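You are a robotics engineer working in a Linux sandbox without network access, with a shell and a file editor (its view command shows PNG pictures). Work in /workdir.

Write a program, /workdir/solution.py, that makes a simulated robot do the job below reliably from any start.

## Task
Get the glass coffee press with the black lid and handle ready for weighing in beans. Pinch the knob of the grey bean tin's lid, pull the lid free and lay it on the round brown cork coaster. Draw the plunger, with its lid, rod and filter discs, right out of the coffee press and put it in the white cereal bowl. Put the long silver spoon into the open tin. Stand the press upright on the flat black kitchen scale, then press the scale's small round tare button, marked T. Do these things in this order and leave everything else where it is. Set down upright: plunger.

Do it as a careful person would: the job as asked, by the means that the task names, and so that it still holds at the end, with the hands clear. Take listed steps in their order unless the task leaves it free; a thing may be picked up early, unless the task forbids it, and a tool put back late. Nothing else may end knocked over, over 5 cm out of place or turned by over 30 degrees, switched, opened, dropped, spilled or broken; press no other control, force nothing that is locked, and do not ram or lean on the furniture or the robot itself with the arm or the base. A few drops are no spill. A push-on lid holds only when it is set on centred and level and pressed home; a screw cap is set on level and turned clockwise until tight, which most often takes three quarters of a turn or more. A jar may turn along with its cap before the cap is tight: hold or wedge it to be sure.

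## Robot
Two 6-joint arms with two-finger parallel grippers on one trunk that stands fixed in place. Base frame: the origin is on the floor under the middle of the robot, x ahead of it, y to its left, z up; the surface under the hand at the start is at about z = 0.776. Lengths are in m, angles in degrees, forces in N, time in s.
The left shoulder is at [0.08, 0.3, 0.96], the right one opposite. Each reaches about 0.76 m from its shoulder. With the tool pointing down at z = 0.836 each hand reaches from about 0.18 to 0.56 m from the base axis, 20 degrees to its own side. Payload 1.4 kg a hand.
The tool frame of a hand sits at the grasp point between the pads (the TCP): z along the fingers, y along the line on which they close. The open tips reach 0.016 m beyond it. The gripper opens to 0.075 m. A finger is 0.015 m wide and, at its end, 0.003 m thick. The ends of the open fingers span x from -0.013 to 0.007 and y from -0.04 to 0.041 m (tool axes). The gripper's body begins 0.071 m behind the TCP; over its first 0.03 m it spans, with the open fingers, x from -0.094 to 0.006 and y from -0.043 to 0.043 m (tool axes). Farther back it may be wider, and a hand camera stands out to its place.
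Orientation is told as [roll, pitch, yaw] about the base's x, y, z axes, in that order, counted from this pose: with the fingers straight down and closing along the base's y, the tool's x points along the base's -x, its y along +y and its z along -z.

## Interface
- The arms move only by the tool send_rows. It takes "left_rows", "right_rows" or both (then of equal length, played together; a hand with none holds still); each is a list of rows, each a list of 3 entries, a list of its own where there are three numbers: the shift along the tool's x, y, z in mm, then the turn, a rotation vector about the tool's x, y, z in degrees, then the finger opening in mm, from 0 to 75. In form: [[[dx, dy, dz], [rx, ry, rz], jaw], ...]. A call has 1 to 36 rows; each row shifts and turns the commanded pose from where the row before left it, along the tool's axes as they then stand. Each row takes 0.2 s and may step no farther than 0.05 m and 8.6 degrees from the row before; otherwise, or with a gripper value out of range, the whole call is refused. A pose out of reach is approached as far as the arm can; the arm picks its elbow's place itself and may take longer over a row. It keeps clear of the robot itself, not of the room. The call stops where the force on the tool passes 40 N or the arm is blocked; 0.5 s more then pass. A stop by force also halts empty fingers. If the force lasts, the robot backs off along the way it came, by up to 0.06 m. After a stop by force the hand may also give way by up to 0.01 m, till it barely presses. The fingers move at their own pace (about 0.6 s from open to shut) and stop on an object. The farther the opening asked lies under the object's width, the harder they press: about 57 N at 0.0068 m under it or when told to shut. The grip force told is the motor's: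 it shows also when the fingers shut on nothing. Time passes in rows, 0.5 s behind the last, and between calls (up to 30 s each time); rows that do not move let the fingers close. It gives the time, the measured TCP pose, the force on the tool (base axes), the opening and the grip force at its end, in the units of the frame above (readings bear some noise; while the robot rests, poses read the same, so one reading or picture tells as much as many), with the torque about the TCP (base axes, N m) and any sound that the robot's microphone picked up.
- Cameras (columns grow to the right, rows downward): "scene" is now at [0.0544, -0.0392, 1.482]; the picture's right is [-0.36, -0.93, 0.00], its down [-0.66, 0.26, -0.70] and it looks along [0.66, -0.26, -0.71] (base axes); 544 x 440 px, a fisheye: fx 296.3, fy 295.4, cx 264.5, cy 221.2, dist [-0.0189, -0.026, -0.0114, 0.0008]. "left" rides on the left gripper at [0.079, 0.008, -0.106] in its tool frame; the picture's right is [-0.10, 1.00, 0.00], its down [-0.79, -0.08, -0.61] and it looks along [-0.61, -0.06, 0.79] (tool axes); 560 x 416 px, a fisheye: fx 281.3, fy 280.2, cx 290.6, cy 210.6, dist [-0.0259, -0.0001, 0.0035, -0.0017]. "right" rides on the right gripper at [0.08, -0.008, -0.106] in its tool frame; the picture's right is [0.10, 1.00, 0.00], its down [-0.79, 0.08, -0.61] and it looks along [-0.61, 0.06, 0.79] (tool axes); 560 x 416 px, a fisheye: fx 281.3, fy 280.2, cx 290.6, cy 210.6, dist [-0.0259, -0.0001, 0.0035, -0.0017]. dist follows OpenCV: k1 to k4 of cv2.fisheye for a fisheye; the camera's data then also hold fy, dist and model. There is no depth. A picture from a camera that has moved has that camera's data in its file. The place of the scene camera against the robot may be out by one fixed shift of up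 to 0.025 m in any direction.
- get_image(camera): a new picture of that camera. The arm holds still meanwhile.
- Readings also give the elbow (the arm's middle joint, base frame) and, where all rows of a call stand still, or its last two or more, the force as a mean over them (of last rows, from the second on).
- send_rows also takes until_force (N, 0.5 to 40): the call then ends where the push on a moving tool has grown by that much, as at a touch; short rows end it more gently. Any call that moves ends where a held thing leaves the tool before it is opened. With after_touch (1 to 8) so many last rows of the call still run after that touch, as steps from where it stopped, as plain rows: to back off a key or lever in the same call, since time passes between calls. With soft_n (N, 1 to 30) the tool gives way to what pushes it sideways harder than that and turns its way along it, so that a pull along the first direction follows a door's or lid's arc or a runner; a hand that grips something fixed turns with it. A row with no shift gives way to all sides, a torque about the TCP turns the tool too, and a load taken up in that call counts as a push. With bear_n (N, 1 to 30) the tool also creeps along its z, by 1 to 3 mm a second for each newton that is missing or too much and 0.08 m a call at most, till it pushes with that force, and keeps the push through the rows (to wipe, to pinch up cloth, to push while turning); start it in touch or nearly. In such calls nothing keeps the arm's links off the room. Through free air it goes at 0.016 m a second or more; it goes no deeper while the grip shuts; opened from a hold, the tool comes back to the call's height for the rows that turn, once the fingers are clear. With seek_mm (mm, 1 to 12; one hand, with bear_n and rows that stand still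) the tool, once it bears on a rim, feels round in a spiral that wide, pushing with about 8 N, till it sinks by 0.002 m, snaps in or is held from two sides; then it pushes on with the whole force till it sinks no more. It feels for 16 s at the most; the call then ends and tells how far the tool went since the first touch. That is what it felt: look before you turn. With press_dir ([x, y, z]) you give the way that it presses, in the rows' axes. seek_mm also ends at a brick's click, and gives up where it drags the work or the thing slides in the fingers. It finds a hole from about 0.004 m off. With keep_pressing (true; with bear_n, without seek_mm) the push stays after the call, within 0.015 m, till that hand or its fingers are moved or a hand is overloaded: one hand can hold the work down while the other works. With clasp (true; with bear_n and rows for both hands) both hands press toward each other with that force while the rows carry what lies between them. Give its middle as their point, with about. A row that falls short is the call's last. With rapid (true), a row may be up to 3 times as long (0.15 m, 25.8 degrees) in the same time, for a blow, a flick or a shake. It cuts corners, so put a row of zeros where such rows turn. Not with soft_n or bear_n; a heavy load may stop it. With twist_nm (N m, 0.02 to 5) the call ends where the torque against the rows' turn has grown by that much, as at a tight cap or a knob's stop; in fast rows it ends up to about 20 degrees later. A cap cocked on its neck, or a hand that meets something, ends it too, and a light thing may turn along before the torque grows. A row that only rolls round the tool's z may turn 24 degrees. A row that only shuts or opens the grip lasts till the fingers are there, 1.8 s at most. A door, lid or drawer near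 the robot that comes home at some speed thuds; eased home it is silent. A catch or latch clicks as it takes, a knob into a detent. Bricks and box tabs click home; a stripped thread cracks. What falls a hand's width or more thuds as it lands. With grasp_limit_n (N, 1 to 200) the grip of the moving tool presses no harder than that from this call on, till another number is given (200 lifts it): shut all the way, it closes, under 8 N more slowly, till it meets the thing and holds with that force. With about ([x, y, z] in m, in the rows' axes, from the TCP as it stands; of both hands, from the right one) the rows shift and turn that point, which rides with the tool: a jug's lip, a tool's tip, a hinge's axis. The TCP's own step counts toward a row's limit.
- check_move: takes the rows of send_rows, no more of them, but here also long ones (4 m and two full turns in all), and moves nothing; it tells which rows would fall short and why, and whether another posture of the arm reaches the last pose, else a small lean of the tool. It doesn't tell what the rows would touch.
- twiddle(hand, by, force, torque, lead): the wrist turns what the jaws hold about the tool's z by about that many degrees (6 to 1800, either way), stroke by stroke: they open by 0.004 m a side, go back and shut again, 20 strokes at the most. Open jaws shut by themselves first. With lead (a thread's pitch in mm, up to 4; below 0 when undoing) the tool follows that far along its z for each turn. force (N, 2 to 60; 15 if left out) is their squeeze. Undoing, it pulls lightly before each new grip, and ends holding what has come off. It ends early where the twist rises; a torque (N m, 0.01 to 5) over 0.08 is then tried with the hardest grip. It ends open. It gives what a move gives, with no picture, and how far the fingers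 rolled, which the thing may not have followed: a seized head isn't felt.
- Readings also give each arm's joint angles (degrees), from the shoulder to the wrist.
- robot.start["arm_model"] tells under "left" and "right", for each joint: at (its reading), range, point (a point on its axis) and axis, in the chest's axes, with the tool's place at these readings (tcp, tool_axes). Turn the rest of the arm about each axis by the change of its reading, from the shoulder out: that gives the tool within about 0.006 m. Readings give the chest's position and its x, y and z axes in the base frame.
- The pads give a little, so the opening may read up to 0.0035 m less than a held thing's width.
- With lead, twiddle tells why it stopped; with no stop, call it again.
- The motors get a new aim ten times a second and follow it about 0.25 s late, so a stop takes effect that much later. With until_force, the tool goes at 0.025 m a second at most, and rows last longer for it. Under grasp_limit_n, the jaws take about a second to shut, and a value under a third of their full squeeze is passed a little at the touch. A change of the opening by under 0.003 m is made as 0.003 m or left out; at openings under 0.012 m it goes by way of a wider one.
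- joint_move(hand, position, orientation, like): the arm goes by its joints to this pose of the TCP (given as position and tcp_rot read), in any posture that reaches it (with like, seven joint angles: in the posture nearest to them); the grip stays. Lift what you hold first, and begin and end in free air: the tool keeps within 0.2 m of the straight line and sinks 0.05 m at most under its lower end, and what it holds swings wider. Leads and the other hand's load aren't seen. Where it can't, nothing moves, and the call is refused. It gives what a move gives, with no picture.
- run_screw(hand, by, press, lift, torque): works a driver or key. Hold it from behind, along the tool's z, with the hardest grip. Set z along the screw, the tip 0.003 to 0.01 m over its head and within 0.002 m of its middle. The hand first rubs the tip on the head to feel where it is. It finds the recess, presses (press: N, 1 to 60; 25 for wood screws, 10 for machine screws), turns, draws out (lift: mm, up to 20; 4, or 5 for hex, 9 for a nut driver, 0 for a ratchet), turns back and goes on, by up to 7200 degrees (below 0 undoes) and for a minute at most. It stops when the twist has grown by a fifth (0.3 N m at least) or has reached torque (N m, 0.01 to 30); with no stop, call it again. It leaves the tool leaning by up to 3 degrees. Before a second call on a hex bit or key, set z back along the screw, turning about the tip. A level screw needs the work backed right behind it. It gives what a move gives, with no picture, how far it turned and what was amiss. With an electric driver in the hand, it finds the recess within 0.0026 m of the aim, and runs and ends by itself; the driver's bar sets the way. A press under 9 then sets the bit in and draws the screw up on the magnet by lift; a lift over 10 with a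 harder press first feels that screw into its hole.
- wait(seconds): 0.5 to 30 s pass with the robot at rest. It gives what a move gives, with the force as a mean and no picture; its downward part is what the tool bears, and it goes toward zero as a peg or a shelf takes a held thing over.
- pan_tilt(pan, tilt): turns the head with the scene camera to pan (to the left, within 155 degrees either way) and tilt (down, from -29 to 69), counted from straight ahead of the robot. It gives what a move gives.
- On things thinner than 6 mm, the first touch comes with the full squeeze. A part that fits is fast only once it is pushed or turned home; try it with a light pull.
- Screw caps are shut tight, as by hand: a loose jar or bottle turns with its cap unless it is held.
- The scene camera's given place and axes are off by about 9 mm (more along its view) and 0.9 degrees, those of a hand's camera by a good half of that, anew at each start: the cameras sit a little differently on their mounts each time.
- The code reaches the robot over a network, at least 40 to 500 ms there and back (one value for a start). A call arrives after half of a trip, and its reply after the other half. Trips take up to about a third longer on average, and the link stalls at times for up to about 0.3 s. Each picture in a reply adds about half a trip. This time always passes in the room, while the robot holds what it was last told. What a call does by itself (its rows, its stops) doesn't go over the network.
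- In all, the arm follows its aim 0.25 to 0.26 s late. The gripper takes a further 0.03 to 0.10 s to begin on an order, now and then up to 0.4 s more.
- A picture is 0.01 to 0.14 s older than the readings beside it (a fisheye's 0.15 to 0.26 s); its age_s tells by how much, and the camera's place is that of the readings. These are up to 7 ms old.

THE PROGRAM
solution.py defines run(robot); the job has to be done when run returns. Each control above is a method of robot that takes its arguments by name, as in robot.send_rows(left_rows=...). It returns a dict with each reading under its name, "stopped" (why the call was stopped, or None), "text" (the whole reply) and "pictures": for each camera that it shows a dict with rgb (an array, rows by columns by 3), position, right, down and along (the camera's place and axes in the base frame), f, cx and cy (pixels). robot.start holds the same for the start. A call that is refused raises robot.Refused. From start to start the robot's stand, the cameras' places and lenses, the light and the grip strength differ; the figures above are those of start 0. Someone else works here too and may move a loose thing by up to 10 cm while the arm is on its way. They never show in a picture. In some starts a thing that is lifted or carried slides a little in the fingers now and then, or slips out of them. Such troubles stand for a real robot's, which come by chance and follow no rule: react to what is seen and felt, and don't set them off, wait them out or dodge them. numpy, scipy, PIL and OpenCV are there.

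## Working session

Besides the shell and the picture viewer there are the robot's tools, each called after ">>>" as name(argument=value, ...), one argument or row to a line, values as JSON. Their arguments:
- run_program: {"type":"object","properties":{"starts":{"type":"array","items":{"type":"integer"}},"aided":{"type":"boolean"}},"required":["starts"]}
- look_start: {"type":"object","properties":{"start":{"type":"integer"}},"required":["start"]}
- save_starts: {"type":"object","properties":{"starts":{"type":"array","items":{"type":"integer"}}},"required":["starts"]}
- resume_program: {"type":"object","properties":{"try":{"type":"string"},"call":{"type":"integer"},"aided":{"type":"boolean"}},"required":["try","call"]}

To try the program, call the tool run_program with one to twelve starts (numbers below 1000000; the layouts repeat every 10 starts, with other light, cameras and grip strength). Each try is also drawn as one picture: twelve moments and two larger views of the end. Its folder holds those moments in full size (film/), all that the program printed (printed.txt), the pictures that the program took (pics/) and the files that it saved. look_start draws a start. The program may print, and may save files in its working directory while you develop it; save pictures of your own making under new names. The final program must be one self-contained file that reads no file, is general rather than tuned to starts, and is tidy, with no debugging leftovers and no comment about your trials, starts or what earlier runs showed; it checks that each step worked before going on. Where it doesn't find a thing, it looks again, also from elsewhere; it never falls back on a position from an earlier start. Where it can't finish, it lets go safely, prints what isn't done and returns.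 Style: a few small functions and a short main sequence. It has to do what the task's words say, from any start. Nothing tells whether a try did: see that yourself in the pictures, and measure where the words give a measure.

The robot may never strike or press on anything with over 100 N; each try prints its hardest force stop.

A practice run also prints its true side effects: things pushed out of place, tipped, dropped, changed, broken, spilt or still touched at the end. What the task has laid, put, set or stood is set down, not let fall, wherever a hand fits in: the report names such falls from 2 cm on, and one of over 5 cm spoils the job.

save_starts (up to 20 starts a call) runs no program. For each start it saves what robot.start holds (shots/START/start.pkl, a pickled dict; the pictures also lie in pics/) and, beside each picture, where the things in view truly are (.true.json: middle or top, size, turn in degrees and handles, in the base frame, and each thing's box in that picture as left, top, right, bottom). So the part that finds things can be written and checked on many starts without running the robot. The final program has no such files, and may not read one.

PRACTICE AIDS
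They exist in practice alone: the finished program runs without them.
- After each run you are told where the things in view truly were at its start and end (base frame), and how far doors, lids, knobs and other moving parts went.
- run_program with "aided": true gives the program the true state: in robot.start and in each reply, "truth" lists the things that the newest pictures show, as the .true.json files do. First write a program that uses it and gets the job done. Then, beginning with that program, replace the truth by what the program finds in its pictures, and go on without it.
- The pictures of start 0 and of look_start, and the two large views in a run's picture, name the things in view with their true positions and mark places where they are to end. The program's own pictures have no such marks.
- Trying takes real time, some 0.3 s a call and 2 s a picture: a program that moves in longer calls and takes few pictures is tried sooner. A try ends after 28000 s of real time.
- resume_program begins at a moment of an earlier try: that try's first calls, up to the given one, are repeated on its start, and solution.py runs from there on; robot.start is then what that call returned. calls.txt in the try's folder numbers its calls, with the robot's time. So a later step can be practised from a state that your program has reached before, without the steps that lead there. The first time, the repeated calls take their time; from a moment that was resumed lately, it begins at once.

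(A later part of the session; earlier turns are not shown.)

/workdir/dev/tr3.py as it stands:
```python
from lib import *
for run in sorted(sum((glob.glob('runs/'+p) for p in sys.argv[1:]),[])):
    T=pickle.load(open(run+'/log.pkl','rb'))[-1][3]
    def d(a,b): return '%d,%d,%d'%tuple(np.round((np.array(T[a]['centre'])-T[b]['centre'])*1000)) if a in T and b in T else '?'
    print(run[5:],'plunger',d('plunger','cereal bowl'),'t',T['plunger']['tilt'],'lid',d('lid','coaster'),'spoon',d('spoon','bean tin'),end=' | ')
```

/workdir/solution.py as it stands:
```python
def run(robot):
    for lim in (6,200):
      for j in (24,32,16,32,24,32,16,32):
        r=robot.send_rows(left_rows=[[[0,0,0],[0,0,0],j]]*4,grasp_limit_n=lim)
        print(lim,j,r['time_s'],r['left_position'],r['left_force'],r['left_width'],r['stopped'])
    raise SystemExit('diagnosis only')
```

```bash
cd /workdir && cat src/p6_job.py; cat dev/debug.py; cat dev/last.sh dev/sum.sh
```

```text
# ---------------------------------------------------------------- the chores

HEADINGS = range(0, 360, 15)


def all_round(seat, step=10):
    return [spin(2, np.radians(turn)) @ seat for turn in range(0, 360, step)]


def spoon_grip(along, pitch, lean):
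    """Across the raised part of the handle, with the fingertips just off the counter."""
    grip = shift(*spoon_handle(along)[0]) @ spin(0, np.radians(lean)) @ pointing(180, pitch) @ shift(0.001)
    lowest = min(apply(grip, points)[:, 2].min() for points, _ in gripper(0.009)[:4])
    return shift(y=0.01 * grip[1, 2]) @ backed(grip, (lowest - 0.001) / grip[2, 2])


def pinched_spoon(seat, width):
    """The pads centre the spoon's handle and roll it till they lie on its edges or, at a small width, on its faces."""
    handle = shift(*spoon_handle(-0.02)[0]) @ spin(1, -0.16)
    held = seat @ handle
    axis = held[:3, 2 if width < 0.004 else 1]
    turn = unit(np.cross(axis, [0, axis[1], 0])) * np.arccos(min(abs(axis[1]), 1))
    return shift(held[0, 3], 0, 0.008) @ from_twist([0, 0, 0, *turn]) @ shift(*-held[:3, 3]) @ seat


def leaning_spoon(roll):
    """The spoon's pose in the tin, with its bowl down."""
    return shift(0.026, 0, 0.012) @ spin(1, np.radians(59)) @ spin(0, np.radians(roll)) @ shift(-0.094, 0, -0.008)


LID = Chore("lid", "coaster",
            grips=[(abs(tilt - 25) / 60, pointing(heading, tilt) @ shift(0.0015, 0, -0.007))
                   for heading in HEADINGS for tilt in range(5, 70, 10)],
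            seats=[(0, seat) for seat in all_round(PLACES["lid"][1])],
            opening=50, widths=(0.015, 0.026), rise=0.045, hover=0.03, weight=0.7, leeway=0.02)
PLUNGER = Chore("plunger", "bowl",
                grips=[(abs(tilt - 55) / 60, pointing(heading, tilt) @ shift(0.004))
                       for heading in HEADINGS for tilt in range(35, 110, 10)],
                seats=[(0, seat) for seat in all_round(PLACES["plunger"][1])],
                opening=60, widths=(0.023, 0.035), rise=0.178, hover=0.075, weight=1.3, leeway=0.035)
SPOON = Chore("spoon", "tin",
              grips=[(cost * (1 + (pitch / 40) ** 2 + (lean / 30) ** 2), spoon_grip(along, pitch, lean))
                     for cost, along in ((1, -0.02), (1.5, -0.035))
                     for pitch in range(-20, 41, 10) for lean in range(-55, 56, 5)],
              seats=[(abs(roll) / 100, seat) for roll in range(-90, 91, 30) for seat in all_round(leaning_spoon(roll), 15)],
              opening=32, widths=(0.0004, 0.016), rise=0.035, hover=0.11, weight=0.3, leeway=0.03, slant=0.5)
BY_HANDLE = [(cost, shift(0.097, 0, height) @ pointing(heading, tilt) @ shift(z=0.002))
             for heading in (-90, 90) for cost, tilt, height in ((0, 72, 0.083), (0.3, 80, 0.098))]
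BY_RIM = [(5 + tilt / 60, grip) for heading in (-90, 90) for tilt in (10, 25, 40, 55)
          for grip in all_round(shift(0.046, 0, 0.168) @ pointing(heading, tilt), 15)[3:-2]]
PRESS = Chore("press", "scale",
              grips=BY_HANDLE + BY_RIM,
              seats=[(short * 60 + (abs(turn + 60) < 45), shift(y=-short) @ PLACES["press"][1] @ spin(2, np.radians(turn)))
                     for short in (0, 0.01, 0.02) for turn in range(-180, 180, 10)],
              opening=44, widths=(0.001, 0.022), rise=0.045, hover=0.025, weight=4.1, leeway=0.02)


# ---------------------------------------------------------------- finding and checking

SOLIDS = ("press", "scale", "tin", "coaster", "bowl", "lid", "plunger")


def survey(rig, wanted):
    """Makes sure where these things are, with the head and the arms elsewhere if need be. Gives the last view."""
    world, in_place = rig.world, {}
    for glance in np.repeat([0, 30, -30, 70, -70], len(PARKINGS)):
        rig.park()
        x, y, _ = sum((world.pose(name)[:3, 3] for name in world.things), np.array([0.01, 0, 0]))
        rig.call("pan_tilt", pan=float(np.clip(np.degrees(np.arctan2(y, x)) + glance, -150, 150)), tilt=52)
        loose = [name for name in SOLIDS if world.holder.get(name) not in SIDE]
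        view, verdicts = rig.look("scene", loose)
        in_place.update(verdicts)
        for name in loose:
            if not in_place.get(name, name in world.holder) and locate(world, view, name):
                in_place.update(dict.fromkeys([name, *world.riders(name)], True))
        lost = [name for name in SOLIDS if not world.known(name) or (name in wanted and not in_place.get(name, True))]
        if not lost:
            return view
        rig.parkings.append(rig.parkings.pop(0))
    for name in set(lost) & set(NESTS):
        world.forget(NESTS[name][0])
    raise Trouble("can't find the " + " or the ".join(lost))


def find_spoon(rig):
    """The spoon hardly shows from afar, so the hands' cameras sweep the counter for it. Gives what it is on or in."""
    world, tin = rig.world, rig.world.pose("tin")[:3, 3]
    hands, sightings = sorted(SIDE, key=lambda hand: np.linalg.norm(tin - shoulder(hand))), []
    for turns, hand in itertools.product([(-56, -42, -28, -14), (-84, -70, 0, 14)], hands):
        rig.jaw[hand], in_tin = 15, False
        for turn in turns:
            rig.assume(hand, np.r_[np.radians(np.clip(turn - SIDE[hand] * bearing(hand, tin), -140, 45)), PEERING])
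            view = rig.look(hand, [])[0]
            sightings.append(sight_spoon(world, view))
            in_tin = in_tin or spoon_in_tin(world, view)
        rig.park()
        score, pose = max(sightings, key=first)
        if score > 0.6:
            break
        if in_tin:
            return "tin"
    if not note_spoon(world, score, pose):
        raise Trouble("can't find the spoon")
    return "counter"


def confirm(rig, cameras, name):
    """Looks at a thing again, and breaks the step off if it isn't where it was."""
    world, verdicts = rig.world, []
    for camera in cameras:
        view, in_place = rig.look(camera, [name])
        verdicts += in_place.values()
        if name == "spoon":
            verdicts.append(note_spoon(world, *SpoonSearch(world, view).sideways(world.pose(name))))
    if verdicts and not any(verdicts):
        raise Trouble(f"the {name} isn't where it was")


def is_done(rig, view, chore):
    world = rig.world
    if chore is SPOON:
        return spoon_in_tin(world, view) or find_spoon(rig) == "tin"
    seat = world.seat(chore.thing)
    return (world.holder[chore.thing] == chore.place and tilt_of(seat) < 10
            and min(gap(seat, goal)[0] for _, goal in chore.seats) < chore.leeway)


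# ---------------------------------------------------------------- handling

GIVE = 0.004  # how much closer than planned the hand may come to things once it has had a good look


def close_in(rig, hand, name, grip):
    """Nears a tool pose on a thing, looking at the thing on the way."""
    world = rig.world
    stand = world.holder[name] if name in NESTS and world.holder[name] == NESTS[name][0] else name
    space = Space(world, hand, rig.jaw[hand])
    far = [distance for distance in (0.13, 0.1, 0.075) if space.cost([backed(world.pose(name) @ grip, distance)]) < 3]
    for distance in (*far[:1], STANDOFF):
        rig.reach(hand, backed(world.pose(name) @ grip, distance))
        world.loosen(stand, sliding(stand, 2))
        confirm(rig, [hand], stand)
    if Space(world, hand, 0, [name, world.holder[name]]).cost([world.pose(name) @ grip], GIVE) == np.inf:
        raise Trouble(f"this grip doesn't reach the {name}")


def let_go(rig, hand, opening):
    """Takes the strain off the arm, opens the fingers little by little and backs away."""
    rig.load[hand] = 0.0, np.zeros(3)
    rig.nudge(hand, rig.world.joints[hand] - rig.aim[hand])
    width = max(1000 * rig.readings[hand + "_width"], 12)
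    for stage in (width + 0.5, width + 4, max(opening, width + 4)):
        rig.set_jaw(hand, min(stage, 75))
    rig.move(hand, backed(rig.world.pose(hand)))


def scoop(rig, hand):
    """Rests the fingertips on the counter; of slanting fingers the lower one slides in under the spoon's handle."""
    spoon = rig.world.pose("spoon")
    rig.bear(hand, -2.5, FINGERTIP)
    for _ in range(3):
        tool = inverse(spoon) @ rig.world.pose(hand)
        aside = apply(inverse(tool), spoon_handle(-0.02))[0, 1] + 0.02 * tool[2, 1]
        if abs(aside) > 0.003:
            rig.steer(hand, shift(*aside / tool[1, 1] * spoon[:3, 1]))
    rig.steer(hand, shift(z=-0.016 * abs(tool[2, 1])))
    for opening in (24, 16, 8):
        rig.set_jaw(hand, opening)


def bed_in(rig, hand):
    """Circles with the held thing, so that it slides down into the hollow that it is pressed on."""
    aim, turns = links(hand, rig.aim[hand])[-1], np.linspace(0, 6 * np.pi, 25)[1:]
    offsets = 0.009 * np.sin(turns / 6) * [np.cos(turns), np.sin(turns)]
    rig.play(hand, [solve_joints(hand, shift(x, y) @ aim) for x, y in offsets.T], rest=1)


def stand_plumb(rig, hand):
    """The plunger swivels in the bowl and stands only if it is plumb, so its top is swung over the bowl's middle.
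    To the hand's camera it seems 4 mm nearer than it is."""
    world = rig.world
    rig.bear(hand, -2.5)
    for _ in range(5):
        bed_in(rig, hand)
        world.loosen("plunger", spread(1, 3))
        rig.look(hand, [])
        top = apply(world.pose("plunger"), 0.07 * UP) + 0.004 * world.pose(hand)[:3, 2]
        pivot = apply(world.pose("bowl"), 0.065 * UP)
        turn = np.cross(unit(top - pivot), UP)
        if np.linalg.norm(turn) < np.radians(1):
            return
        rig.steer(hand, shift(*pivot) @ from_twist([0, 0, 0, *np.clip(turn, -0.06, 0.06)]) @ shift(*-pivot))


def check_hold(rig, chore):
    """Breaks the step off if the thing has slipped out of the fingers."""
    hand = rig.world.holder.get(chore.thing)
    if hand in SIDE and rig.set_jaw(hand, 0) < 0.7 * chore.widths[0]:
        rig.world.forget(chore.thing)
        let_go(rig, hand, chore.opening)
        raise Trouble(f"the {chore.thing} slipped")


def pick_up(rig, chore, missed):
    world, name = rig.world, chore.thing
    hand, grip = best_grip(world, chore, missed)
    rig.jaw[hand] = chore.opening
    close_in(rig, hand, name, grip)
    tool, width = world.pose(name) @ grip, 0.0
    with suppress(Trouble):
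        rig.move(hand, tool)
        if chore is SPOON:
            scoop(rig, hand)
        else:
            rig.settle(hand, tool)
        width = rig.set_jaw(hand, 0)
    if not chore.widths[0] < width < chore.widths[1]:
        missed.append((hand, grip))
        let_go(rig, hand, chore.opening)
        raise Trouble(f"the fingers missed the {name}")
    raised, seat = shift(z=chore.rise) @ world.pose(hand), inverse(world.pose(hand)) @ world.pose(name)
    rig.origin = world.holder[name], world.seat(name), inverse(seat)
    world.put(name, hand, pinched_spoon(seat, width) if chore is SPOON else seat, spread(2, 1.5))
    rig.refuge[hand] = world.joints_for(hand, raised)
    rig.bear(hand, chore.weight, world.seat(name)[:3, 3])
    rig.move(hand, raised)
    check_hold(rig, chore)
    rig.look(hand, [])


def set_down(rig, chore):
    """Lowers the held thing onto its place and lets go; false if the place is out of reach or the way down is blocked."""
    world, name = rig.world, chore.thing
    hand, held = world.holder[name], world.seat(name)
    cost, seat = best_seat(Space(world, hand, 0, [name]), chore, inverse(held), GIVE)
    if cost == np.inf:
        return False

    def above(height):
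        return chore.lifted(world.pose(chore.place) @ seat, height) @ inverse(world.seat(name))

    rig.reach(hand, above(chore.hover))
    world.loosen(name, spread(2, 1.5))
    confirm(rig, [hand, "scene"], chore.place)
    if gap(held, world.seat(name))[1] > 8:
        raise Trouble(f"the {name} has swung in the fingers")
    rig.move(hand, above(chore.hover))
    rig.move(hand, above(0.012))
    if world.pose(hand)[2, 3] > above(0.035)[2, 3]:
        rig.move(hand, above(chore.hover))
        return False
    rig.settle(hand, above(0.012))
    rig.move(hand, above(-0.003))
    if chore.place == "bowl":
        stand_plumb(rig, hand)
    rig.bear(hand, 0.0)
    world.put(name, chore.place, seat, spread([4, 4, 1], [1, 1, 3]))
    let_go(rig, hand, chore.opening)
    rig.look(hand, [name])
    return True


def put_back(rig, chore):
    """Sets the held thing down as it stood before or, failing that, with the hand as it was then."""
    place, seat, grip = rig.origin
    seats = [(0, seat), (5, seat @ grip @ rig.world.seat(chore.thing))]
    set_down(rig, replace(chore, place=place, seats=seats, hover=chore.rise))


# ---------------------------------------------------------------- the job

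def transfer(rig, chore, missed):
    """One go at moving a thing to its place; true once it is seen there."""
    check_hold(rig, chore)
    view = survey(rig, [chore.thing, chore.place])
    if rig.world.holder.get(chore.thing) not in SIDE:
        if is_done(rig, view, chore):
            return True
        pick_up(rig, chore, missed)
    if not set_down(rig, chore):
        put_back(rig, chore)
    return False


def tare(rig, chore, missed):
    """One go at the tare button, with a push that grows till it clicks; true once the scale shows zero."""
    world = rig.world
    survey(rig, ["scale"])
    spaces = {hand: Space(world, hand, 0, ["scale"]) for hand in SIDE}
    touches = [(abs(tilt - 30) / 60, shift(*BUTTON) @ pointing(heading, tilt) @ shift(*-FINGERTIP))
               for heading in HEADINGS for tilt in range(15, 56, 5)]
    scale = world.pose("scale")
    cost, hand, touch = min(((cost + spaces[hand].cost([scale @ touch, backed(scale @ touch)]), hand, touch)
                             for hand in SIDE for cost, touch in touches), key=first)
    if cost == np.inf:
        raise Trouble("the tare button is out of reach")
    rig.jaw[hand] = 0
    close_in(rig, hand, "scale", touch)
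    tool = world.pose("scale") @ touch
    rig.move(hand, shift(z=0.01) @ tool)
    rig.settle(hand, shift(z=0.01) @ tool)
    rig.move(hand, shift(z=-0.003) @ tool)
    heard = rig.readings.get("heard", "")
    for force in (4, 8, 15, 26):
        rig.bear(hand, -force, FINGERTIP)
        if "click" in heard + rig.readings.get("heard", ""):
            break
    rig.bear(hand, 0.0)
    rig.move(hand, shift(z=0.01) @ backed(tool))
    return shows_zero(world, rig.look(hand, ["scale"])[0])


def persist(rig, step, chore):
    """Repeats a step till it is seen to have worked; tells what went wrong if it never does."""
    missed = []
    for _ in range(8):
        try:
            if step(rig, chore, missed):
                return None
            reason = "the result doesn't look right"
        except Trouble as trouble:
            reason = str(trouble)
    return reason


def get_ready(rig):
    for name, (holder, seat) in NESTS.items():
        rig.world.put(name, holder, seat, SEATED)
    for hand in SIDE:
        with suppress(Trouble):
            rig.move(hand, shift(z=0.15) @ rig.world.pose(hand) @ spin(1, -0.2), BRISK)


def stand_clear(rig, chore):
    """Puts back what is still held, and parks the arms."""
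    for _ in range(3):
        with suppress(Trouble):
            if chore and rig.world.holder.get(chore.thing) in SIDE:
                put_back(rig, chore)
            return rig.park()


STEPS = [("laying the tin's lid on the coaster", transfer, LID), ("standing the plunger in the bowl", transfer, PLUNGER),
         ("putting the spoon in the tin", transfer, SPOON), ("standing the press on the scale", transfer, PRESS),
         ("taring the scale", tare, None)]


def run(robot):
    rig = Rig(robot)
    get_ready(rig)
    for done, (_, step, chore) in enumerate(STEPS):
        reason = persist(rig, step, chore)
        if reason:
            print(f"Not done ({reason}):", "; ".join(words for words, _, _ in STEPS[done:]))
            break
    stand_clear(rig, chore)

# ================= development layer (not part of the final program)
import sys, pickle, time, traceback
np.set_printoptions(suppress=True,linewidth=200)
_REPLAY=False; _LOG=[]; _TRUTH={}; _SC={}; _NP=[0]; _R=[None]
_TN=dict(tin='bean tin',coaster='coaster',bowl='cereal bowl',scale='kitchen scale',spoon='spoon',lid='lid',plunger='plunger',press='coffee press')
_TP=dict(tin=[0,0,.045],coaster=[0,0,.003],bowl=[0,0,.034],scale=[0,0,.009],spoon=[0,0,.008],lid=[0,0,-.017],plunger=[0,0,-.092],press=[.027,0,.0865])
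def _err(w,n):
    t=_TRUTH.get(_TN[n])
    if not t or not w.known(n): return ''
    P=w.pose(n); e=np.round((apply(P,_TP[n])-t['centre'])*1000).astype(int)
    y=' y%d'%((np.degrees(np.arctan2(P[1,0],P[0,0]))-t['yaw']+180)%360-180) if n in TURNS else ''
    tl=' t%.0f/%d'%(tilt_of(P),t.get('tilt',0)) if tilt_of(P)>1.5 or t.get('tilt',0)>1 else ''
    return '(%d,%d,%d%s%s)'%(*e,y,tl)
class _Spy:
    def __init__(s,robot):
        s.r=robot; s.Refused=robot.Refused; s.start=robot.start; s.note('start',{},s.start)
    def note(s,c,a,r):
        for x in r.get('truth') or []: _TRUTH[x['name']]=x
        _LOG.append((c,a,r,dict(_TRUTH)))
        if c=='get_image': _NP[0]+=1
        ex={k:v for k,v in r.items() if k=='heard' or 'reach' in k or (k=='stopped' and v)}
        if ex: print('    !!',len(_LOG)-1,ex)
    def __getattr__(s,c):
        def f(**a):
            r=getattr(s.r,c)(**a); s.note(c,a,r); return r
        return f
def _wrap(owner,name,after,before=None):
    old=owner[name] if isinstance(owner,dict) else getattr(owner,name)
    def f(*a,**k):
        if before: before(*a,**k)
        r=old(*a,**k); after(r,*a,**k); return r
    if isinstance(owner,dict): owner[name]=f
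    else: setattr(owner,name,f)
def _fmt(w): return ' '.join(f'{k}:{a/max(b,1):.2f}/{b}'+(f'w{c:.2f}' if c<.45 else '')+(_err(w,k) if k in _TN else '') for k,(a,b,c) in _SC.items())
def _show(tag):
    def f(r,s,h,pose=None,*a,**k):
        w=s.world; R=s.readings; P=w.pose(h)
        e='err %s %.1f'%(np.round((P-pose)[:3,3]*1000).astype(int),gap(P,pose)[1]) if np.shape(pose)==(4,4) else pose
        print('    .',tag,len(_LOG)-1,h[0],R['time_s'],e,'lag',np.round(np.degrees(w.joints[h]-s.aim[h]),1),'Fz',R[h+'_force'][2],'w',R[h+'_width'],'q',np.round(np.degrees(w.joints[h])).astype(int))
    return f
_wrap(World,'fit',lambda r,*a:_SC.update(r[2]))
_wrap(Rig,'look',lambda r,s,c,*a:print('  look',_NP[0]-1,c,_fmt(s.world),'MISSING' if False in r[1].values() else ''),lambda *a:_SC.clear())
for _n in ('move','settle','reach','bear','set_jaw'): _wrap(Rig,_n,_show(_n))
_wrap(Search,'everywhere',lambda r,s,*a:print('    search',[(round(float(x),2),np.round(p[:2,3],2).tolist()) for x,p in sorted(r,key=lambda x:-x[0])[:3]]))
_wrap(Search,'polish',lambda r,*a:_R.__setitem__(0,r))
_G=globals()
_wrap(_G,'locate',lambda r,w,v,n,*a:print('  locate',n,r,w.holder.get(n),_fmt(w),_err(w,n) if n=='spoon' else ''),lambda *a:_SC.clear())
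_wrap(_G,'note_spoon',lambda r,w,s,p:print('  spoon',r,'%.2f'%s,_err(w,'spoon')))
_wrap(_G,"is_done",lambda r,w,v,c:print("DONE" if r else "  not yet",c.thing))
_wrap(_G,'best_grip',lambda r,w,c,f:print('GRIP',c.thing,r[0],'z',np.round(r[1][:3,2],2),'cpu %.0f'%time.process_time()))
_wrap(_G,'let_go',lambda r,s,*a:print('  released',*[n+_err(s.world,n) for n in s.world.things]))
_run=run
def run(robot):
    out=sys.stdout
    if not _REPLAY: sys.stdout=open('out.txt','w',buffering=1)
    try: _run(_Spy(robot))
    except Exception: print(traceback.format_exc())
    finally:
        print('END cpu %.0f'%time.process_time()); sys.stdout=out
        if not _REPLAY: pickle.dump(_LOG,open('log.pkl','wb'))
import copy
_WORLDS=[]
_wrap(Rig,'look',lambda r,s,c,*a:_LOG[-1][1].__setitem__('world',copy.deepcopy(s.world.__dict__)))
_wrap(_G,'bed_in',_show('bed_in'))

def _ti(s,*a): print('TROUBLE',*a); Exception.__init__(s,*a)
Trouble.__init__=_ti
_wrap(_G,'shows_zero',lambda r,*a:print('DONE tare' if r else 'TROUBLE not zero'))
def _route(r,s,a,b):
    path=[a,*r]; room=np.min([s.clearances(q) for x,y in zip(path,path[1:]) for q in np.linspace(x,y,12)],0); ends=np.minimum(s.clearances(a),s.clearances(b))
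    k=np.argmax(np.exp(-room/.03)-np.exp(-ends/.03)); z=[links(s.hand,q)[-1][2,3] for q in path]
    if ends[k]-room[k]>.005 and room[k]<.07 or z[1]!=z[0] or z[2]!=z[3]: print('      route room %.0f/%.0f obst %d up %.2f %.2f cpu %.1f'%(room[k]*1000,ends[k]*1000,k,z[1]-z[0],z[2]-z[3],time.process_time()-_T0[0]))
_T0=[0]
_wrap(Space,'route',_route,lambda *a:_T0.__setitem__(0,time.process_time()))
_wrap(Rig,'steer',lambda r,s,h,m:print('    . steer',np.round(m[:3,3]*1000),s.readings[h+'_position'],s.readings[h+'_force']))
#!/bin/bash
cd /workdir; N=$(ls runs | tail -1 | cut -c1-3); dev/sum.sh $N | sed -E 's/runs\///; s/(pop|click|snap)@[0-9]+ //g' | cut -c1-500; OMP_NUM_THREADS=1 python3 dev/tr3.py "$N*"
#!/bin/bash
for d in runs/$1_start*; do echo "== $d: $(grep -E 'TROUBLE|!!|GRIP|DONE|MISSING|Trace|Error|END|^Not' $d/out.txt | sed -E "s/ z \[.*//; s/^ +!! ([0-9]+) \{'heard': '([a-z, ]+)'\}/\2@\1/; s/^ +look ([0-9]+) ([a-z]+).*MISSING/miss\1\2/; s/GRIP [a-z]+ (.)[a-z]+/\1/; s/DONE ([a-z]+)/[\1]/" | sed -E 's/^ +!! ([0-9]+) .*stopped.*/!!\1/; s/; the commanded.*//; s/TROUBLE/T:/' | uniq | cut -c1-120 | tr '\n' ' ')"; done
```

```bash
cd /workdir && cat src/p*.py dev/debug.py > solution.py && ls runs | tail -15 && cat dev/smoke.py && OMP_NUM_THREADS=1 timeout 500 python3 dev/smoke.py $(ls -d runs/033_start* | head -1) 2>&1 | tail -8
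```

```text
031_start34
031_start45
031_start5
031_start84
031_start9
032_start11
033_start11
033_start223
033_start224
033_start54
033_start66
033_start9
033_start94
033_start95
034_start94
"""replays a logged run's pictures against solution.py with a perfect kinematic arm; catches crashes"""
import sys,pickle,os
os.chdir('/workdir'); L=pickle.load(open(sys.argv[1]+'/log.pkl','rb'))
src=open('solution.py').read().replace('_REPLAY=False','_REPLAY=True'); G={'__name__':'sol'}
import types; m=types.ModuleType('sol'); sys.modules['sol']=m; exec(compile(src,'solution.py','exec'),m.__dict__)
class R:
    class Refused(Exception): pass
    start=L[0][2]; i=0
    def __getattr__(s,c):
        def f(**a):
            if c=='get_image':
                while True:
                    s.i+=1
                    if s.i>=len(L): raise SystemExit('log over')
                    if L[s.i][0]=='get_image': break
                if L[s.i][1]['camera']!=a['camera']: raise SystemExit('diverged at %d'%s.i)
                return L[s.i][2]
            if s.i+1<len(L) and L[s.i+1][0]!='get_image': s.i+=1
            k=s.i
            while L[k][0]=='get_image': k-=1
            return L[k][2]
        return f
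m.run(R())
    . move 195 r 340.5 err [ 5 -1  7] 1.2 lag [-0.2 -0.7  0.   0.2 -0.2 -0.2] Fz 1.0 w 0.0 q [-9 61 62  6 89 -1]
    !! 196 {'heard': 'click'}
    . bear 196 r 341.8 -4 lag [-0.2 -2.4 -0.9 -3.5 -0.1 -0.1] Fz 5.1 w 0.0 q [-9 61 62  6 89 -1]
    . bear 197 r 343.4 0.0 lag [-0.2 -0.6  0.1 -0.4 -0.1 -0.1] Fz 1.0 w 0.0 q [-9 61 62  6 89 -1]
    . move 198 r 346.1 err [ 0  0 -3] 0.3 lag [ 0.2  1.  -0.6 -0.1  0.2  0. ] Fz -0.7 w 0.0 q [-9 49 76  5 89 -1]
  look 48 right press:0.74/73(9,-3,-1 y0) scale:0.70/103(11,-2,-2 y0) bowl:0.82/25(12,-5,-2) 
DONE tare
END cpu 40
```

```bash
cd /workdir && cat dev/t27.py dev/t10.py dev/t28.py dev/ed.py
```

```text
import sys; sys.argv=['','(-.02,-.035)']
from t10 import *
for s in (103,27,12,34):
    w=mk(s)
    for n,(h,q) in NESTS.items(): w.put(n,h,q,SEATED)
    for ch in (LID,PLUNGER,SPOON,PRESS):
        try:
            h,g=best_grip(w,ch,[]); c,seat=best_seat(Space(w,h,0,[ch.thing]),ch,g)
            print(s,ch.thing,h,np.round(g[:3,2],2),np.degrees(w.joints_for(h,w.pose(ch.thing)@g)).round(),np.degrees(w.joints_for(h,w.pose(ch.place)@seat@g)).round(),'%.1f'%c)
        except Trouble as e: print(s,e)
        w.put(ch.thing,ch.place,ch.seats[0][1],SEATED)
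w=mk(103); B=w.pose('bowl')@PLACES['plunger'][1]
for h in SIDE:
    print(h,[(t,int(np.degrees(solve_joints(h,shift(*B[:3,3])@shift(z=dz)@pointing(bearing(h,B[:3,3]),t)@shift(.004))[2]))) for t in (75,85,95,105) for dz in (0,.075)])
print(shot(0)[0]['arm_model']['left'])
from lib import *
import sys
par=[(p,l,x) for p in (-20,-10,0,10,20,30,40) for l in range(-55,56,5) for x in eval(sys.argv[1])]
SPOON.grips=[((1+(p/40)**2+(l/30)**2)*(1+.5*(x<-.03)),spoon_grip(x,p,l)) for p,l,x in par]
def mk(s):
    st,T=shot(s); w=World(st)
    t=T['bean tin'] if 'bean tin' in T else None
    if t is None: return None
    z=t['foot_top_z'][0]; w.mean[w.slots['counter']]=z
    F=shift(*t['centre'][:2])@spin(2,np.radians(t['yaw']+90))
    for n,(x,y) in dict(tin=(0,0),coaster=(-.085,.12),spoon=(.08,.13),press=(0,-.22),bowl=(.03,-.4),scale=(.22,-.15)).items():
        w.put(n,'counter',F@shift(x,y)@spin(2,-np.pi/2),SEATED)
    return w
if __name__=='__main__':
  for s in (0,5,7,9,11,12,27,34,45,54):
    out=[]
    for k in range(7):
        w=mk(s)
        if w is None: break
        w.put('lid','coaster',LID.seats[0][1],SEATED); w.put('plunger','bowl',PLUNGER.seats[0][1],SEATED)
        if k:
            a=np.radians([0,-30,0,30,60,90,150][k]); w.base['spoon']=w.base['spoon']@spin(2,np.pi/2+a)@shift(.08)@spin(2,-np.pi/2-a)
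        t=time.time()
        r=min(np.linalg.norm((w.pose('spoon')[:3,3]-shoulder(h))[:2]) for h in SIDE)
        try:
            h,g=best_grip(w,SPOON,[]); i=[j for j,(c,x) in enumerate(SPOON.grips) if x is g][0]
            out.append('r%.2f %s%d/%d/%d'%(r,h[0],*par[i][:2],-1000*par[i][2]))
        except Trouble: out.append('r%.2f NONE'%r)
    print(s,' | '.join(out),'%.1fs'%(time.time()-t),flush=True)
import sys; part=int(sys.argv[1]); only=sys.argv[2:]; sys.argv=['','(-.02,-.035)']
from t10 import *
import collections
rng=np.random.default_rng(part); C=collections.Counter(); F=collections.defaultdict(list)
RAD=dict(tin=[(0,.048)],coaster=[(0,.05)],spoon=[(x,.012) for x in (-.08,-.05,-.02,.01,.04,.065,.08)],press=[(0,.049),(.07,.012),(.095,.012)],bowl=[(0,.075)],scale=[(0,.11)])
def free(w,n):
    return all(np.linalg.norm(apply(w.pose(n),[a,0,0])-apply(w.pose(m),[b,0,0]))>r+q for m in RAD if m!=n and w.holder[m]=='counter' for a,r in RAD[n] for b,q in RAD[m])
for s in range(part,120,2):
    if s in (27,103): continue
    w=mk(s); far=w.pose('tin')[0,3]>.55
    for n,(h,q) in NESTS.items(): w.put(n,h,q,SEATED)
    for ch in (LID,PLUNGER,SPOON,PRESS):
      for mv in (None,NESTS.get(ch.thing,[ch.thing])[0],ch.place):
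        if only and ch.thing not in only: continue
        for _ in range(50):
            u=copy.deepcopy(w); e=shift(*rng.normal(0,.005,2))
            for n in RAD:
                if u.holder[n]=='counter': u.base[n]=e@u.base[n]
            a=rng.uniform(0,6.28); d=rng.uniform(.04,.1)*np.array([np.cos(a),np.sin(a)])
            if mv: u.base[mv]=shift(*d)@u.base[mv]
            if not mv or (free(u,mv) and u.pose(mv)[0,3]>w.pose('tin')[0,3]-.09): break
        k=(ch.thing,mv,'far' if far else ''); C[k]+=1
        try:
            h,g=best_grip(u,ch,[])
            if ch is PRESS and g[2,3]>.15: F[k].append('rim%d%s'%(s,(d*100).round().astype(int) if mv else ''))
        except Trouble: F[k].append('NONE%d%s'%(s,(d*100).round().astype(int) if mv else ''))
      w.put(ch.thing,ch.place,ch.seats[len(ch.seats)//2][1],SEATED)
for k in C:
    if F[k]: print(k,len(F[k]),'/',C[k],*F[k][:14])
def sub(f,a,b):
    f=__import__('glob').glob(f'/workdir/src/p{f}*')[0] if isinstance(f,int) else f
    s=open(f).read(); assert s.count(a)==1,(f,a,s.count(a)); open(f,'w').write(s.replace(a,b))
def span(f,a,z,b):
    f=__import__('glob').glob(f'/workdir/src/p{f}*')[0] if isinstance(f,int) else f
    s=open(f).read(); i=s.index(a); j=s.index(z,i) if z else len(s); open(f,'w').write(s[:i]+b+s[j:])
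```

>>> run_program(
  starts=[95,94,225,226,227,228],
  aided=true,
)

```text
start 95: the program ran to its end; ended at 348 s after 179 calls; force stops 0; side effects: none; picture: runs/035_start95/film.png
truly, at the start (base frame, m): bean tin middle [0.591, -0.162, 0.827], turned -91.0 degrees; plunger middle [0.586, -0.382, 0.906], turned -91.0 degrees; cereal bowl middle [0.612, -0.563, 0.816], turned -91.0 degrees; spoon middle [0.674, -0.034, 0.791], turned -91.0 degrees; coffee press middle [0.585, -0.409, 0.869], turned -91.0 degrees; kitchen scale pan top [0.825, -0.317, 0.8], turned -91.0 degrees; lid middle [0.591, -0.162, 0.88], turned -91.0 degrees; coaster middle [0.508, -0.04, 0.785], turned -91.0 degrees; clear plastic bag middle [0.702, 0.365, 0.783], its own corners [[0.558, 0.511, 0.785], [0.591, 0.188, 0.784], [0.847, 0.214, 0.785], [0.815, 0.537, 0.784]], 100% lying open; saucer middle [0.64, 0.632, 0.793], turned -11.0 degrees; kitchen scale middle [0.807, -0.317, 0.791], turned -91.0 degrees
truly, at the end (base frame, m): bean tin middle [0.591, -0.162, 0.827], turned -91.0 degrees; plunger middle [0.611, -0.563, 0.899], turned -108.0 degrees; cereal bowl middle [0.612, -0.563, 0.816], turned -91.0 degrees; spoon middle [0.579, -0.133, 0.861], turned -93.0 degrees; coffee press middle [0.805, -0.344, 0.887], turned -102.0 degrees; kitchen scale pan top [0.825, -0.317, 0.8], turned -91.0 degrees; kitchen scale tare button middle [0.72, -0.37, 0.802], slid to -0.0 (shut 0.0, open 0.002)
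truly, parts that move: kitchen scale tare button slides from 0 (shut) to 2 (open) mm: -0 at the start, -0 to 2 on the way, -0 at the end; kettle switch turns from 0 (shut) to 14 (open) degrees: 0 at the start, 0 to 0 on the way, 0 at the end; kettle lid turns from 0 (shut) to 82 (open) degrees: -0 at the start, -0 to -0 on the way, -0 at the end; top cutlery unit drawer slides from 0 (shut) to 437 (open) mm: 0 at the start, 0 to 0 on the way, 0 at the end; second cutlery unit drawer slides from 0 (shut) to 437 (open) mm: 0 at the start, 0 to 0 on the way, 0 at the end

start 94: the program ran to its end; ended at 387 s after 192 calls; force stops 0; side effects: none; picture: runs/035_start94/film.png
truly, at the start (base frame, m): bean tin middle [0.594, -0.144, 0.827], turned -90.0 degrees; plunger middle [0.595, -0.364, 0.905], turned -90.0 degrees; cereal bowl middle [0.626, -0.544, 0.816], turned -90.0 degrees; spoon middle [0.674, -0.014, 0.791], turned -90.0 degrees; coffee press middle [0.595, -0.391, 0.868], turned -90.0 degrees; kitchen scale pan top [0.833, -0.294, 0.8], turned -90.0 degrees; lid middle [0.594, -0.144, 0.88], turned -90.0 degrees; coaster middle [0.509, -0.025, 0.785], turned -90.0 degrees; clear plastic bag middle [0.692, 0.385, 0.783], its own corners [[0.544, 0.528, 0.784], [0.585, 0.206, 0.783], [0.841, 0.238, 0.785], [0.8, 0.56, 0.784]], 100% lying open; saucer middle [0.623, 0.651, 0.792], turned -10.0 degrees; kitchen scale middle [0.815, -0.294, 0.791], turned -90.0 degrees
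truly, at the end (base frame, m): bean tin middle [0.594, -0.143, 0.827], turned -88.0 degrees; plunger middle [0.629, -0.546, 0.898], turned -101.0 degrees; cereal bowl middle [0.626, -0.544, 0.816], turned -90.0 degrees; spoon middle [0.593, -0.112, 0.859], turned -106.0 degrees; coffee press middle [0.826, -0.323, 0.886], turned -101.0 degrees; kitchen scale pan top [0.833, -0.294, 0.8], turned -90.0 degrees; kitchen scale tare button middle [0.729, -0.349, 0.801], slid to -0.0 (shut 0.0, open 0.002)
truly, parts that move: kitchen scale tare button slides from 0 (shut) to 2 (open) mm: -0 at the start, -0 to 2 on the way, -0 at the end; kettle switch turns from 0 (shut) to 14 (open) degrees: 0 at the start, 0 to 0 on the way, 0 at the end; kettle lid turns from 0 (shut) to 82 (open) degrees: -0 at the start, -0 to -0 on the way, -0 at the end; top cutlery unit drawer slides from 0 (shut) to 437 (open) mm: 0 at the start, 0 to 0 on the way, 0 at the end; dry goods cupboard door turns from 0 (shut) to 90 (open) degrees: 0 at the start, 0 to 0 on the way, 0 at the end; second cutlery unit drawer slides from 0 (shut) to 437 (open) mm: 0 at the start, 0 to 0 on the way, 0 at the end

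start 225: the program ran to its end; ended at 363 s after 198 calls; force stops 0; side effects: none; picture: runs/035_start225/film.png
truly, at the start (base frame, m): bean tin middle [0.446, 0.091, 0.824], turned -91.0 degrees; plunger middle [0.441, -0.129, 0.903], turned -91.0 degrees; cereal bowl middle [0.467, -0.309, 0.813], turned -91.0 degrees; spoon middle [0.529, 0.219, 0.788], turned -91.0 degrees; coffee press middle [0.441, -0.155, 0.866], turned -91.0 degrees; kitchen scale pan top [0.681, -0.064, 0.797], turned -91.0 degrees; coaster middle [0.364, 0.213, 0.782], turned -91.0 degrees; lid middle [0.446, 0.091, 0.877], turned -91.0 degrees; kettle switch middle [0.57, -0.464, 0.817], turned to 0.0 degrees (shut 0.0, open 14.0); mug middle [0.462, -0.559, 0.827], turned -151.0 degrees; top cutlery unit drawer middle [0.533, -0.454, 0.66], slid to 0.0 (shut 0.0, open 0.437); kettle middle [0.669, -0.477, 0.893], turned -111.0 degrees; kettle base middle [0.68, -0.447, 0.791], turned -111.0 degrees; kettle lid middle [0.68, -0.451, 0.994], turned to -0.0 degrees (shut 0.0, open 82.0); kitchen scale middle [0.663, -0.064, 0.788], turned -91.0 degrees; clear plastic bag middle [0.558, 0.618, 0.78], its own corners [[0.414, 0.765, 0.782], [0.446, 0.442, 0.781], [0.703, 0.467, 0.782], [0.671, 0.79, 0.781]], 100% lying open
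truly, at the end (base frame, m): bean tin middle [0.446, 0.091, 0.824], turned -91.0 degrees; plunger middle [0.468, -0.309, 0.896], turned -120.0 degrees; cereal bowl middle [0.467, -0.309, 0.813], turned -91.0 degrees; spoon middle [0.477, 0.074, 0.859], turned 152.0 degrees; coffee press middle [0.69, -0.089, 0.884], turned -81.0 degrees; kitchen scale tare button middle [0.576, -0.117, 0.799], slid to -0.0 (shut 0.0, open 0.002); mug middle [0.462, -0.559, 0.827], turned -151.0 degrees; mug middle [0.397, -0.746, 0.827], turned -91.0 degrees; lid middle [0.367, 0.213, 0.807], turned -81.0 degrees; coaster middle [0.365, 0.213, 0.782], turned -91.0 degrees; kettle switch middle [0.57, -0.464, 0.817], turned to 0.0 degrees (shut 0.0, open 14.0); clear plastic bag middle [0.558, 0.618, 0.78], its own corners [[0.414, 0.765, 0.782], [0.446, 0.442, 0.781], [0.703, 0.467, 0.782], [0.671, 0.79, 0.781]], 100% lying open; microwave door middle [0.488, -0.839, 0.92], turned to 0.0 degrees (shut 0.0, open 100.0)
truly, parts that move: kettle switch turns from 0 (shut) to 14 (open) degrees: 0 at the start, 0 to 0 on the way, 0 at the end; top cutlery unit drawer slides from 0 (shut) to 437 (open) mm: 0 at the start, 0 to 0 on the way, 0 at the end; kettle lid turns from 0 (shut) to 82 (open) degrees: -0 at the start, -0 to -0 on the way, -0 at the end; second cutlery unit drawer slides from 0 (shut) to 437 (open) mm: 0 at the start, 0 to 0 on the way, 0 at the end; microwave door turns from 0 (shut) to 100 (open) degrees: 0 at the start, 0 to 0 on the way, 0 at the end; kitchen scale tare button slides from 0 (shut) to 2 (open) mm: -0 at the start, -0 to 2 on the way, -0 at the end

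start 226: the program ran to its end; ended at 300 s after 167 calls; force stops 0; side effects: none; picture: runs/035_start226/film.png
truly, at the start (base frame, m): bean tin middle [0.435, 0.138, 0.824], turned -91.0 degrees; plunger middle [0.43, -0.082, 0.902], turned -91.0 degrees; cereal bowl middle [0.456, -0.262, 0.813], turned -91.0 degrees; spoon middle [0.518, 0.267, 0.788], turned -91.0 degrees; coffee press middle [0.429, -0.108, 0.866], turned -91.0 degrees; kitchen scale pan top [0.669, -0.017, 0.797], turned -91.0 degrees; kitchen scale tare button middle [0.564, -0.07, 0.798], slid to -0.0 (shut 0.0, open 0.002); coaster middle [0.352, 0.26, 0.782], turned -91.0 degrees; lid middle [0.435, 0.138, 0.877], turned -91.0 degrees; mug middle [0.45, -0.512, 0.827], turned -151.0 degrees; top cutlery unit drawer middle [0.522, -0.407, 0.66], slid to 0.0 (shut 0.0, open 0.437); kettle middle [0.658, -0.429, 0.893], turned -111.0 degrees; kettle base middle [0.669, -0.4, 0.791], turned -111.0 degrees; kettle lid middle [0.668, -0.403, 0.994], turned to -0.0 degrees (shut 0.0, open 82.0); second cutlery unit drawer middle [0.522, -0.407, 0.531], slid to 0.0 (shut 0.0, open 0.437); mug middle [0.386, -0.699, 0.827], turned -91.0 degrees
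truly, at the end (base frame, m): bean tin middle [0.436, 0.14, 0.824], turned -91.0 degrees; plunger middle [0.457, -0.263, 0.896], turned -109.0 degrees; cereal bowl middle [0.456, -0.262, 0.813], turned -91.0 degrees; spoon middle [0.459, 0.123, 0.856], turned 152.0 degrees; coffee press middle [0.679, -0.042, 0.884], turned -81.0 degrees; mug middle [0.45, -0.512, 0.827], turned -151.0 degrees; mug middle [0.386, -0.699, 0.827], turned -91.0 degrees; lid middle [0.354, 0.26, 0.807], turned -72.0 degrees; microwave door middle [0.477, -0.792, 0.92], turned to 0.0 degrees (shut 0.0, open 100.0); coaster middle [0.355, 0.263, 0.782], turned -93.0 degrees; kettle switch middle [0.559, -0.417, 0.817], turned to 0.0 degrees (shut 0.0, open 14.0)
truly, parts that move: kitchen scale tare button slides from 0 (shut) to 2 (open) mm: -0 at the start, -0 to 2 on the way, -0 at the end; top cutlery unit drawer slides from 0 (shut) to 437 (open) mm: 0 at the start, 0 to 0 on the way, 0 at the end; kettle lid turns from 0 (shut) to 82 (open) degrees: -0 at the start, -0 to -0 on the way, -0 at the end; second cutlery unit drawer slides from 0 (shut) to 437 (open) mm: 0 at the start, 0 to 0 on the way, 0 at the end; microwave door turns from 0 (shut) to 100 (open) degrees: 0 at the start, 0 to 0 on the way, 0 at the end; kettle switch turns from 0 (shut) to 14 (open) degrees: 0 at the start, 0 to 0 on the way, 0 at the end

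start 227: the program ran to its end; ended at 292 s after 167 calls; force stops 0; side effects: none; picture: runs/035_start227/film.png
truly, at the start (base frame, m): bean tin middle [0.494, 0.117, 0.81], turned -88.0 degrees; plunger middle [0.502, -0.103, 0.888], turned -88.0 degrees; cereal bowl middle [0.538, -0.282, 0.799], turned -88.0 degrees; spoon middle [0.57, 0.25, 0.774], turned -88.0 degrees; coffee press middle [0.503, -0.13, 0.851], turned -88.0 degrees; kitchen scale pan top [0.737, -0.025, 0.783], turned -88.0 degrees; kitchen scale tare button middle [0.635, -0.083, 0.784], slid to -0.0 (shut 0.0, open 0.002); coaster middle [0.405, 0.234, 0.768], turned -88.0 degrees; lid middle [0.494, 0.117, 0.863], turned -88.0 degrees; mug middle [0.546, -0.532, 0.812], turned -148.0 degrees; top cutlery unit drawer middle [0.612, -0.423, 0.645], slid to 0.0 (shut 0.0, open 0.437); kettle middle [0.749, -0.437, 0.879], turned -108.0 degrees; kettle lid middle [0.758, -0.411, 0.979], turned to -0.0 degrees (shut 0.0, open 82.0); kettle base middle [0.759, -0.407, 0.776], turned -108.0 degrees; clear plastic bag middle [0.576, 0.649, 0.765], its own corners [[0.423, 0.787, 0.767], [0.474, 0.466, 0.766], [0.729, 0.507, 0.767], [0.678, 0.828, 0.767]], 100% lying open; mug middle [0.493, -0.722, 0.812], turned -88.0 degrees
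truly, at the end (base frame, m): bean tin middle [0.495, 0.116, 0.81], turned -88.0 degrees; plunger middle [0.538, -0.282, 0.881], turned -100.0 degrees; cereal bowl middle [0.538, -0.282, 0.799], turned -88.0 degrees; spoon middle [0.518, 0.1, 0.841], turned 152.0 degrees; coffee press middle [0.745, -0.052, 0.869], turned -88.0 degrees; mug middle [0.493, -0.722, 0.812], turned -88.0 degrees; lid middle [0.407, 0.235, 0.793], turned -89.0 degrees; mug middle [0.546, -0.532, 0.812], turned -148.0 degrees; coaster middle [0.407, 0.236, 0.768], turned -89.0 degrees
truly, parts that move: kitchen scale tare button slides from 0 (shut) to 2 (open) mm: -0 at the start, -0 to 2 on the way, -0 at the end; top cutlery unit drawer slides from 0 (shut) to 437 (open) mm: 0 at the start, 0 to 0 on the way, 0 at the end; kettle lid turns from 0 (shut) to 82 (open) degrees: -0 at the start, -0 to -0 on the way, -0 at the end; kettle switch turns from 0 (shut) to 14 (open) degrees: 0 at the start, 0 to 0 on the way, 0 at the end; second cutlery unit drawer slides from 0 (shut) to 437 (open) mm: 0 at the start, 0 to 0 on the way, 0 at the end

start 228: the program ran to its end; ended at 413 s after 192 calls; force stops 0; side effects: none; picture: runs/035_start228/film.png
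truly, at the start (base frame, m): bean tin middle [0.48, 0.066, 0.818], turned -95.0 degrees; plunger middle [0.462, -0.154, 0.896], turned -95.0 degrees; cereal bowl middle [0.478, -0.335, 0.807], turned -95.0 degrees; spoon middle [0.57, 0.189, 0.781], turned -95.0 degrees; coffee press middle [0.46, -0.18, 0.859], turned -95.0 degrees; kitchen scale pan top [0.705, -0.103, 0.791], turned -95.0 degrees; coaster middle [0.405, 0.192, 0.776], turned -95.0 degrees; lid middle [0.48, 0.066, 0.871], turned -95.0 degrees; mug middle [0.458, -0.585, 0.82], turned -155.0 degrees; top cutlery unit drawer middle [0.535, -0.484, 0.653], slid to 0.0 (shut 0.0, open 0.437); clear plastic bag middle [0.622, 0.585, 0.773], its own corners [[0.487, 0.74, 0.775], [0.5, 0.415, 0.774], [0.758, 0.426, 0.775], [0.744, 0.751, 0.775]], 100% lying open; kettle middle [0.669, -0.514, 0.886], turned -115.0 degrees; kettle base middle [0.682, -0.486, 0.784], turned -115.0 degrees; kettle lid middle [0.681, -0.489, 0.987], turned to -0.0 degrees (shut 0.0, open 82.0); kitchen scale middle [0.687, -0.102, 0.782], turned -95.0 degrees
truly, at the end (base frame, m): bean tin middle [0.48, 0.065, 0.818], turned -95.0 degrees; plunger middle [0.478, -0.335, 0.889], turned -120.0 degrees; cereal bowl middle [0.478, -0.335, 0.807], turned -95.0 degrees; spoon middle [0.505, 0.054, 0.847], turned 149.0 degrees; coffee press middle [0.71, -0.128, 0.877], turned -86.0 degrees; kitchen scale pan top [0.705, -0.103, 0.791], turned -95.0 degrees; kitchen scale tare button middle [0.597, -0.15, 0.792], slid to -0.0 (shut 0.0, open 0.002); mug middle [0.458, -0.585, 0.82], turned -155.0 degrees; mug middle [0.383, -0.767, 0.82], turned -95.0 degrees; kettle switch middle [0.572, -0.496, 0.811], turned to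 0.0 degrees (shut 0.0, open 14.0); lid middle [0.407, 0.192, 0.8], turned -84.0 degrees
truly, parts that move: top cutlery unit drawer slides from 0 (shut) to 437 (open) mm: 0 at the start, 0 to 0 on the way, 0 at the end; kettle lid turns from 0 (shut) to 82 (open) degrees: -0 at the start, -0 to -0 on the way, -0 at the end; kettle switch turns from 0 (shut) to 14 (open) degrees: 0 at the start, 0 to 0 on the way, 0 at the end; kitchen scale tare button slides from 0 (shut) to 2 (open) mm: -0 at the start, -0 to 2 on the way, -0 at the end; second cutlery unit drawer slides from 0 (shut) to 437 (open) mm: 0 at the start, 0 to 0 on the way, 0 at the end
```

```bash
cd /workdir && dev/last.sh
```

```text
== 035_start225: l [lid] r [plunger] l !!98 T: stopped in row 3 (left hand): the held thing left the tool T: the fingers missed the spoon l [spoon] r [press] [tare] END cpu 49 
== 035_start226: l miss5scene [lid] r [plunger] l [spoon] r [press] [tare] END cpu 37 
== 035_start227: l [lid] r [plunger] l [spoon] r [press] [tare] END cpu 36 
== 035_start228: l [lid] r [plunger] l T: the spoon isn't where it was l [spoon] r [press] [tare] END cpu 50 
== 035_start94: r [lid] r [plunger] l T: the spoon isn't where it was l [spoon] r [press] [tare] END cpu 46 
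== 035_start95: r [lid] r [plunger] l [spoon] r [press] [tare] END cpu 44 
035_start225 plunger 1,0,83 t 1 lid 2,0,25 spoon 31,-17,35 | 035_start226 plunger 1,-1,83 t 1 lid -1,-3,25 spoon 23,-17,32 | 035_start227 plunger 0,0,82 t 0 lid 0,-1,25 spoon 23,-16,31 | 035_start228 plunger 0,0,82 t 0 lid 2,0,24 spoon 25,-11,29 | 035_start94 plunger 3,-2,82 t 3 lid 2,3,25 spoon -1,31,32 | 035_start95 plunger -1,0,83 t 1 lid 2,1,25 spoon -12,29,34 | 
```

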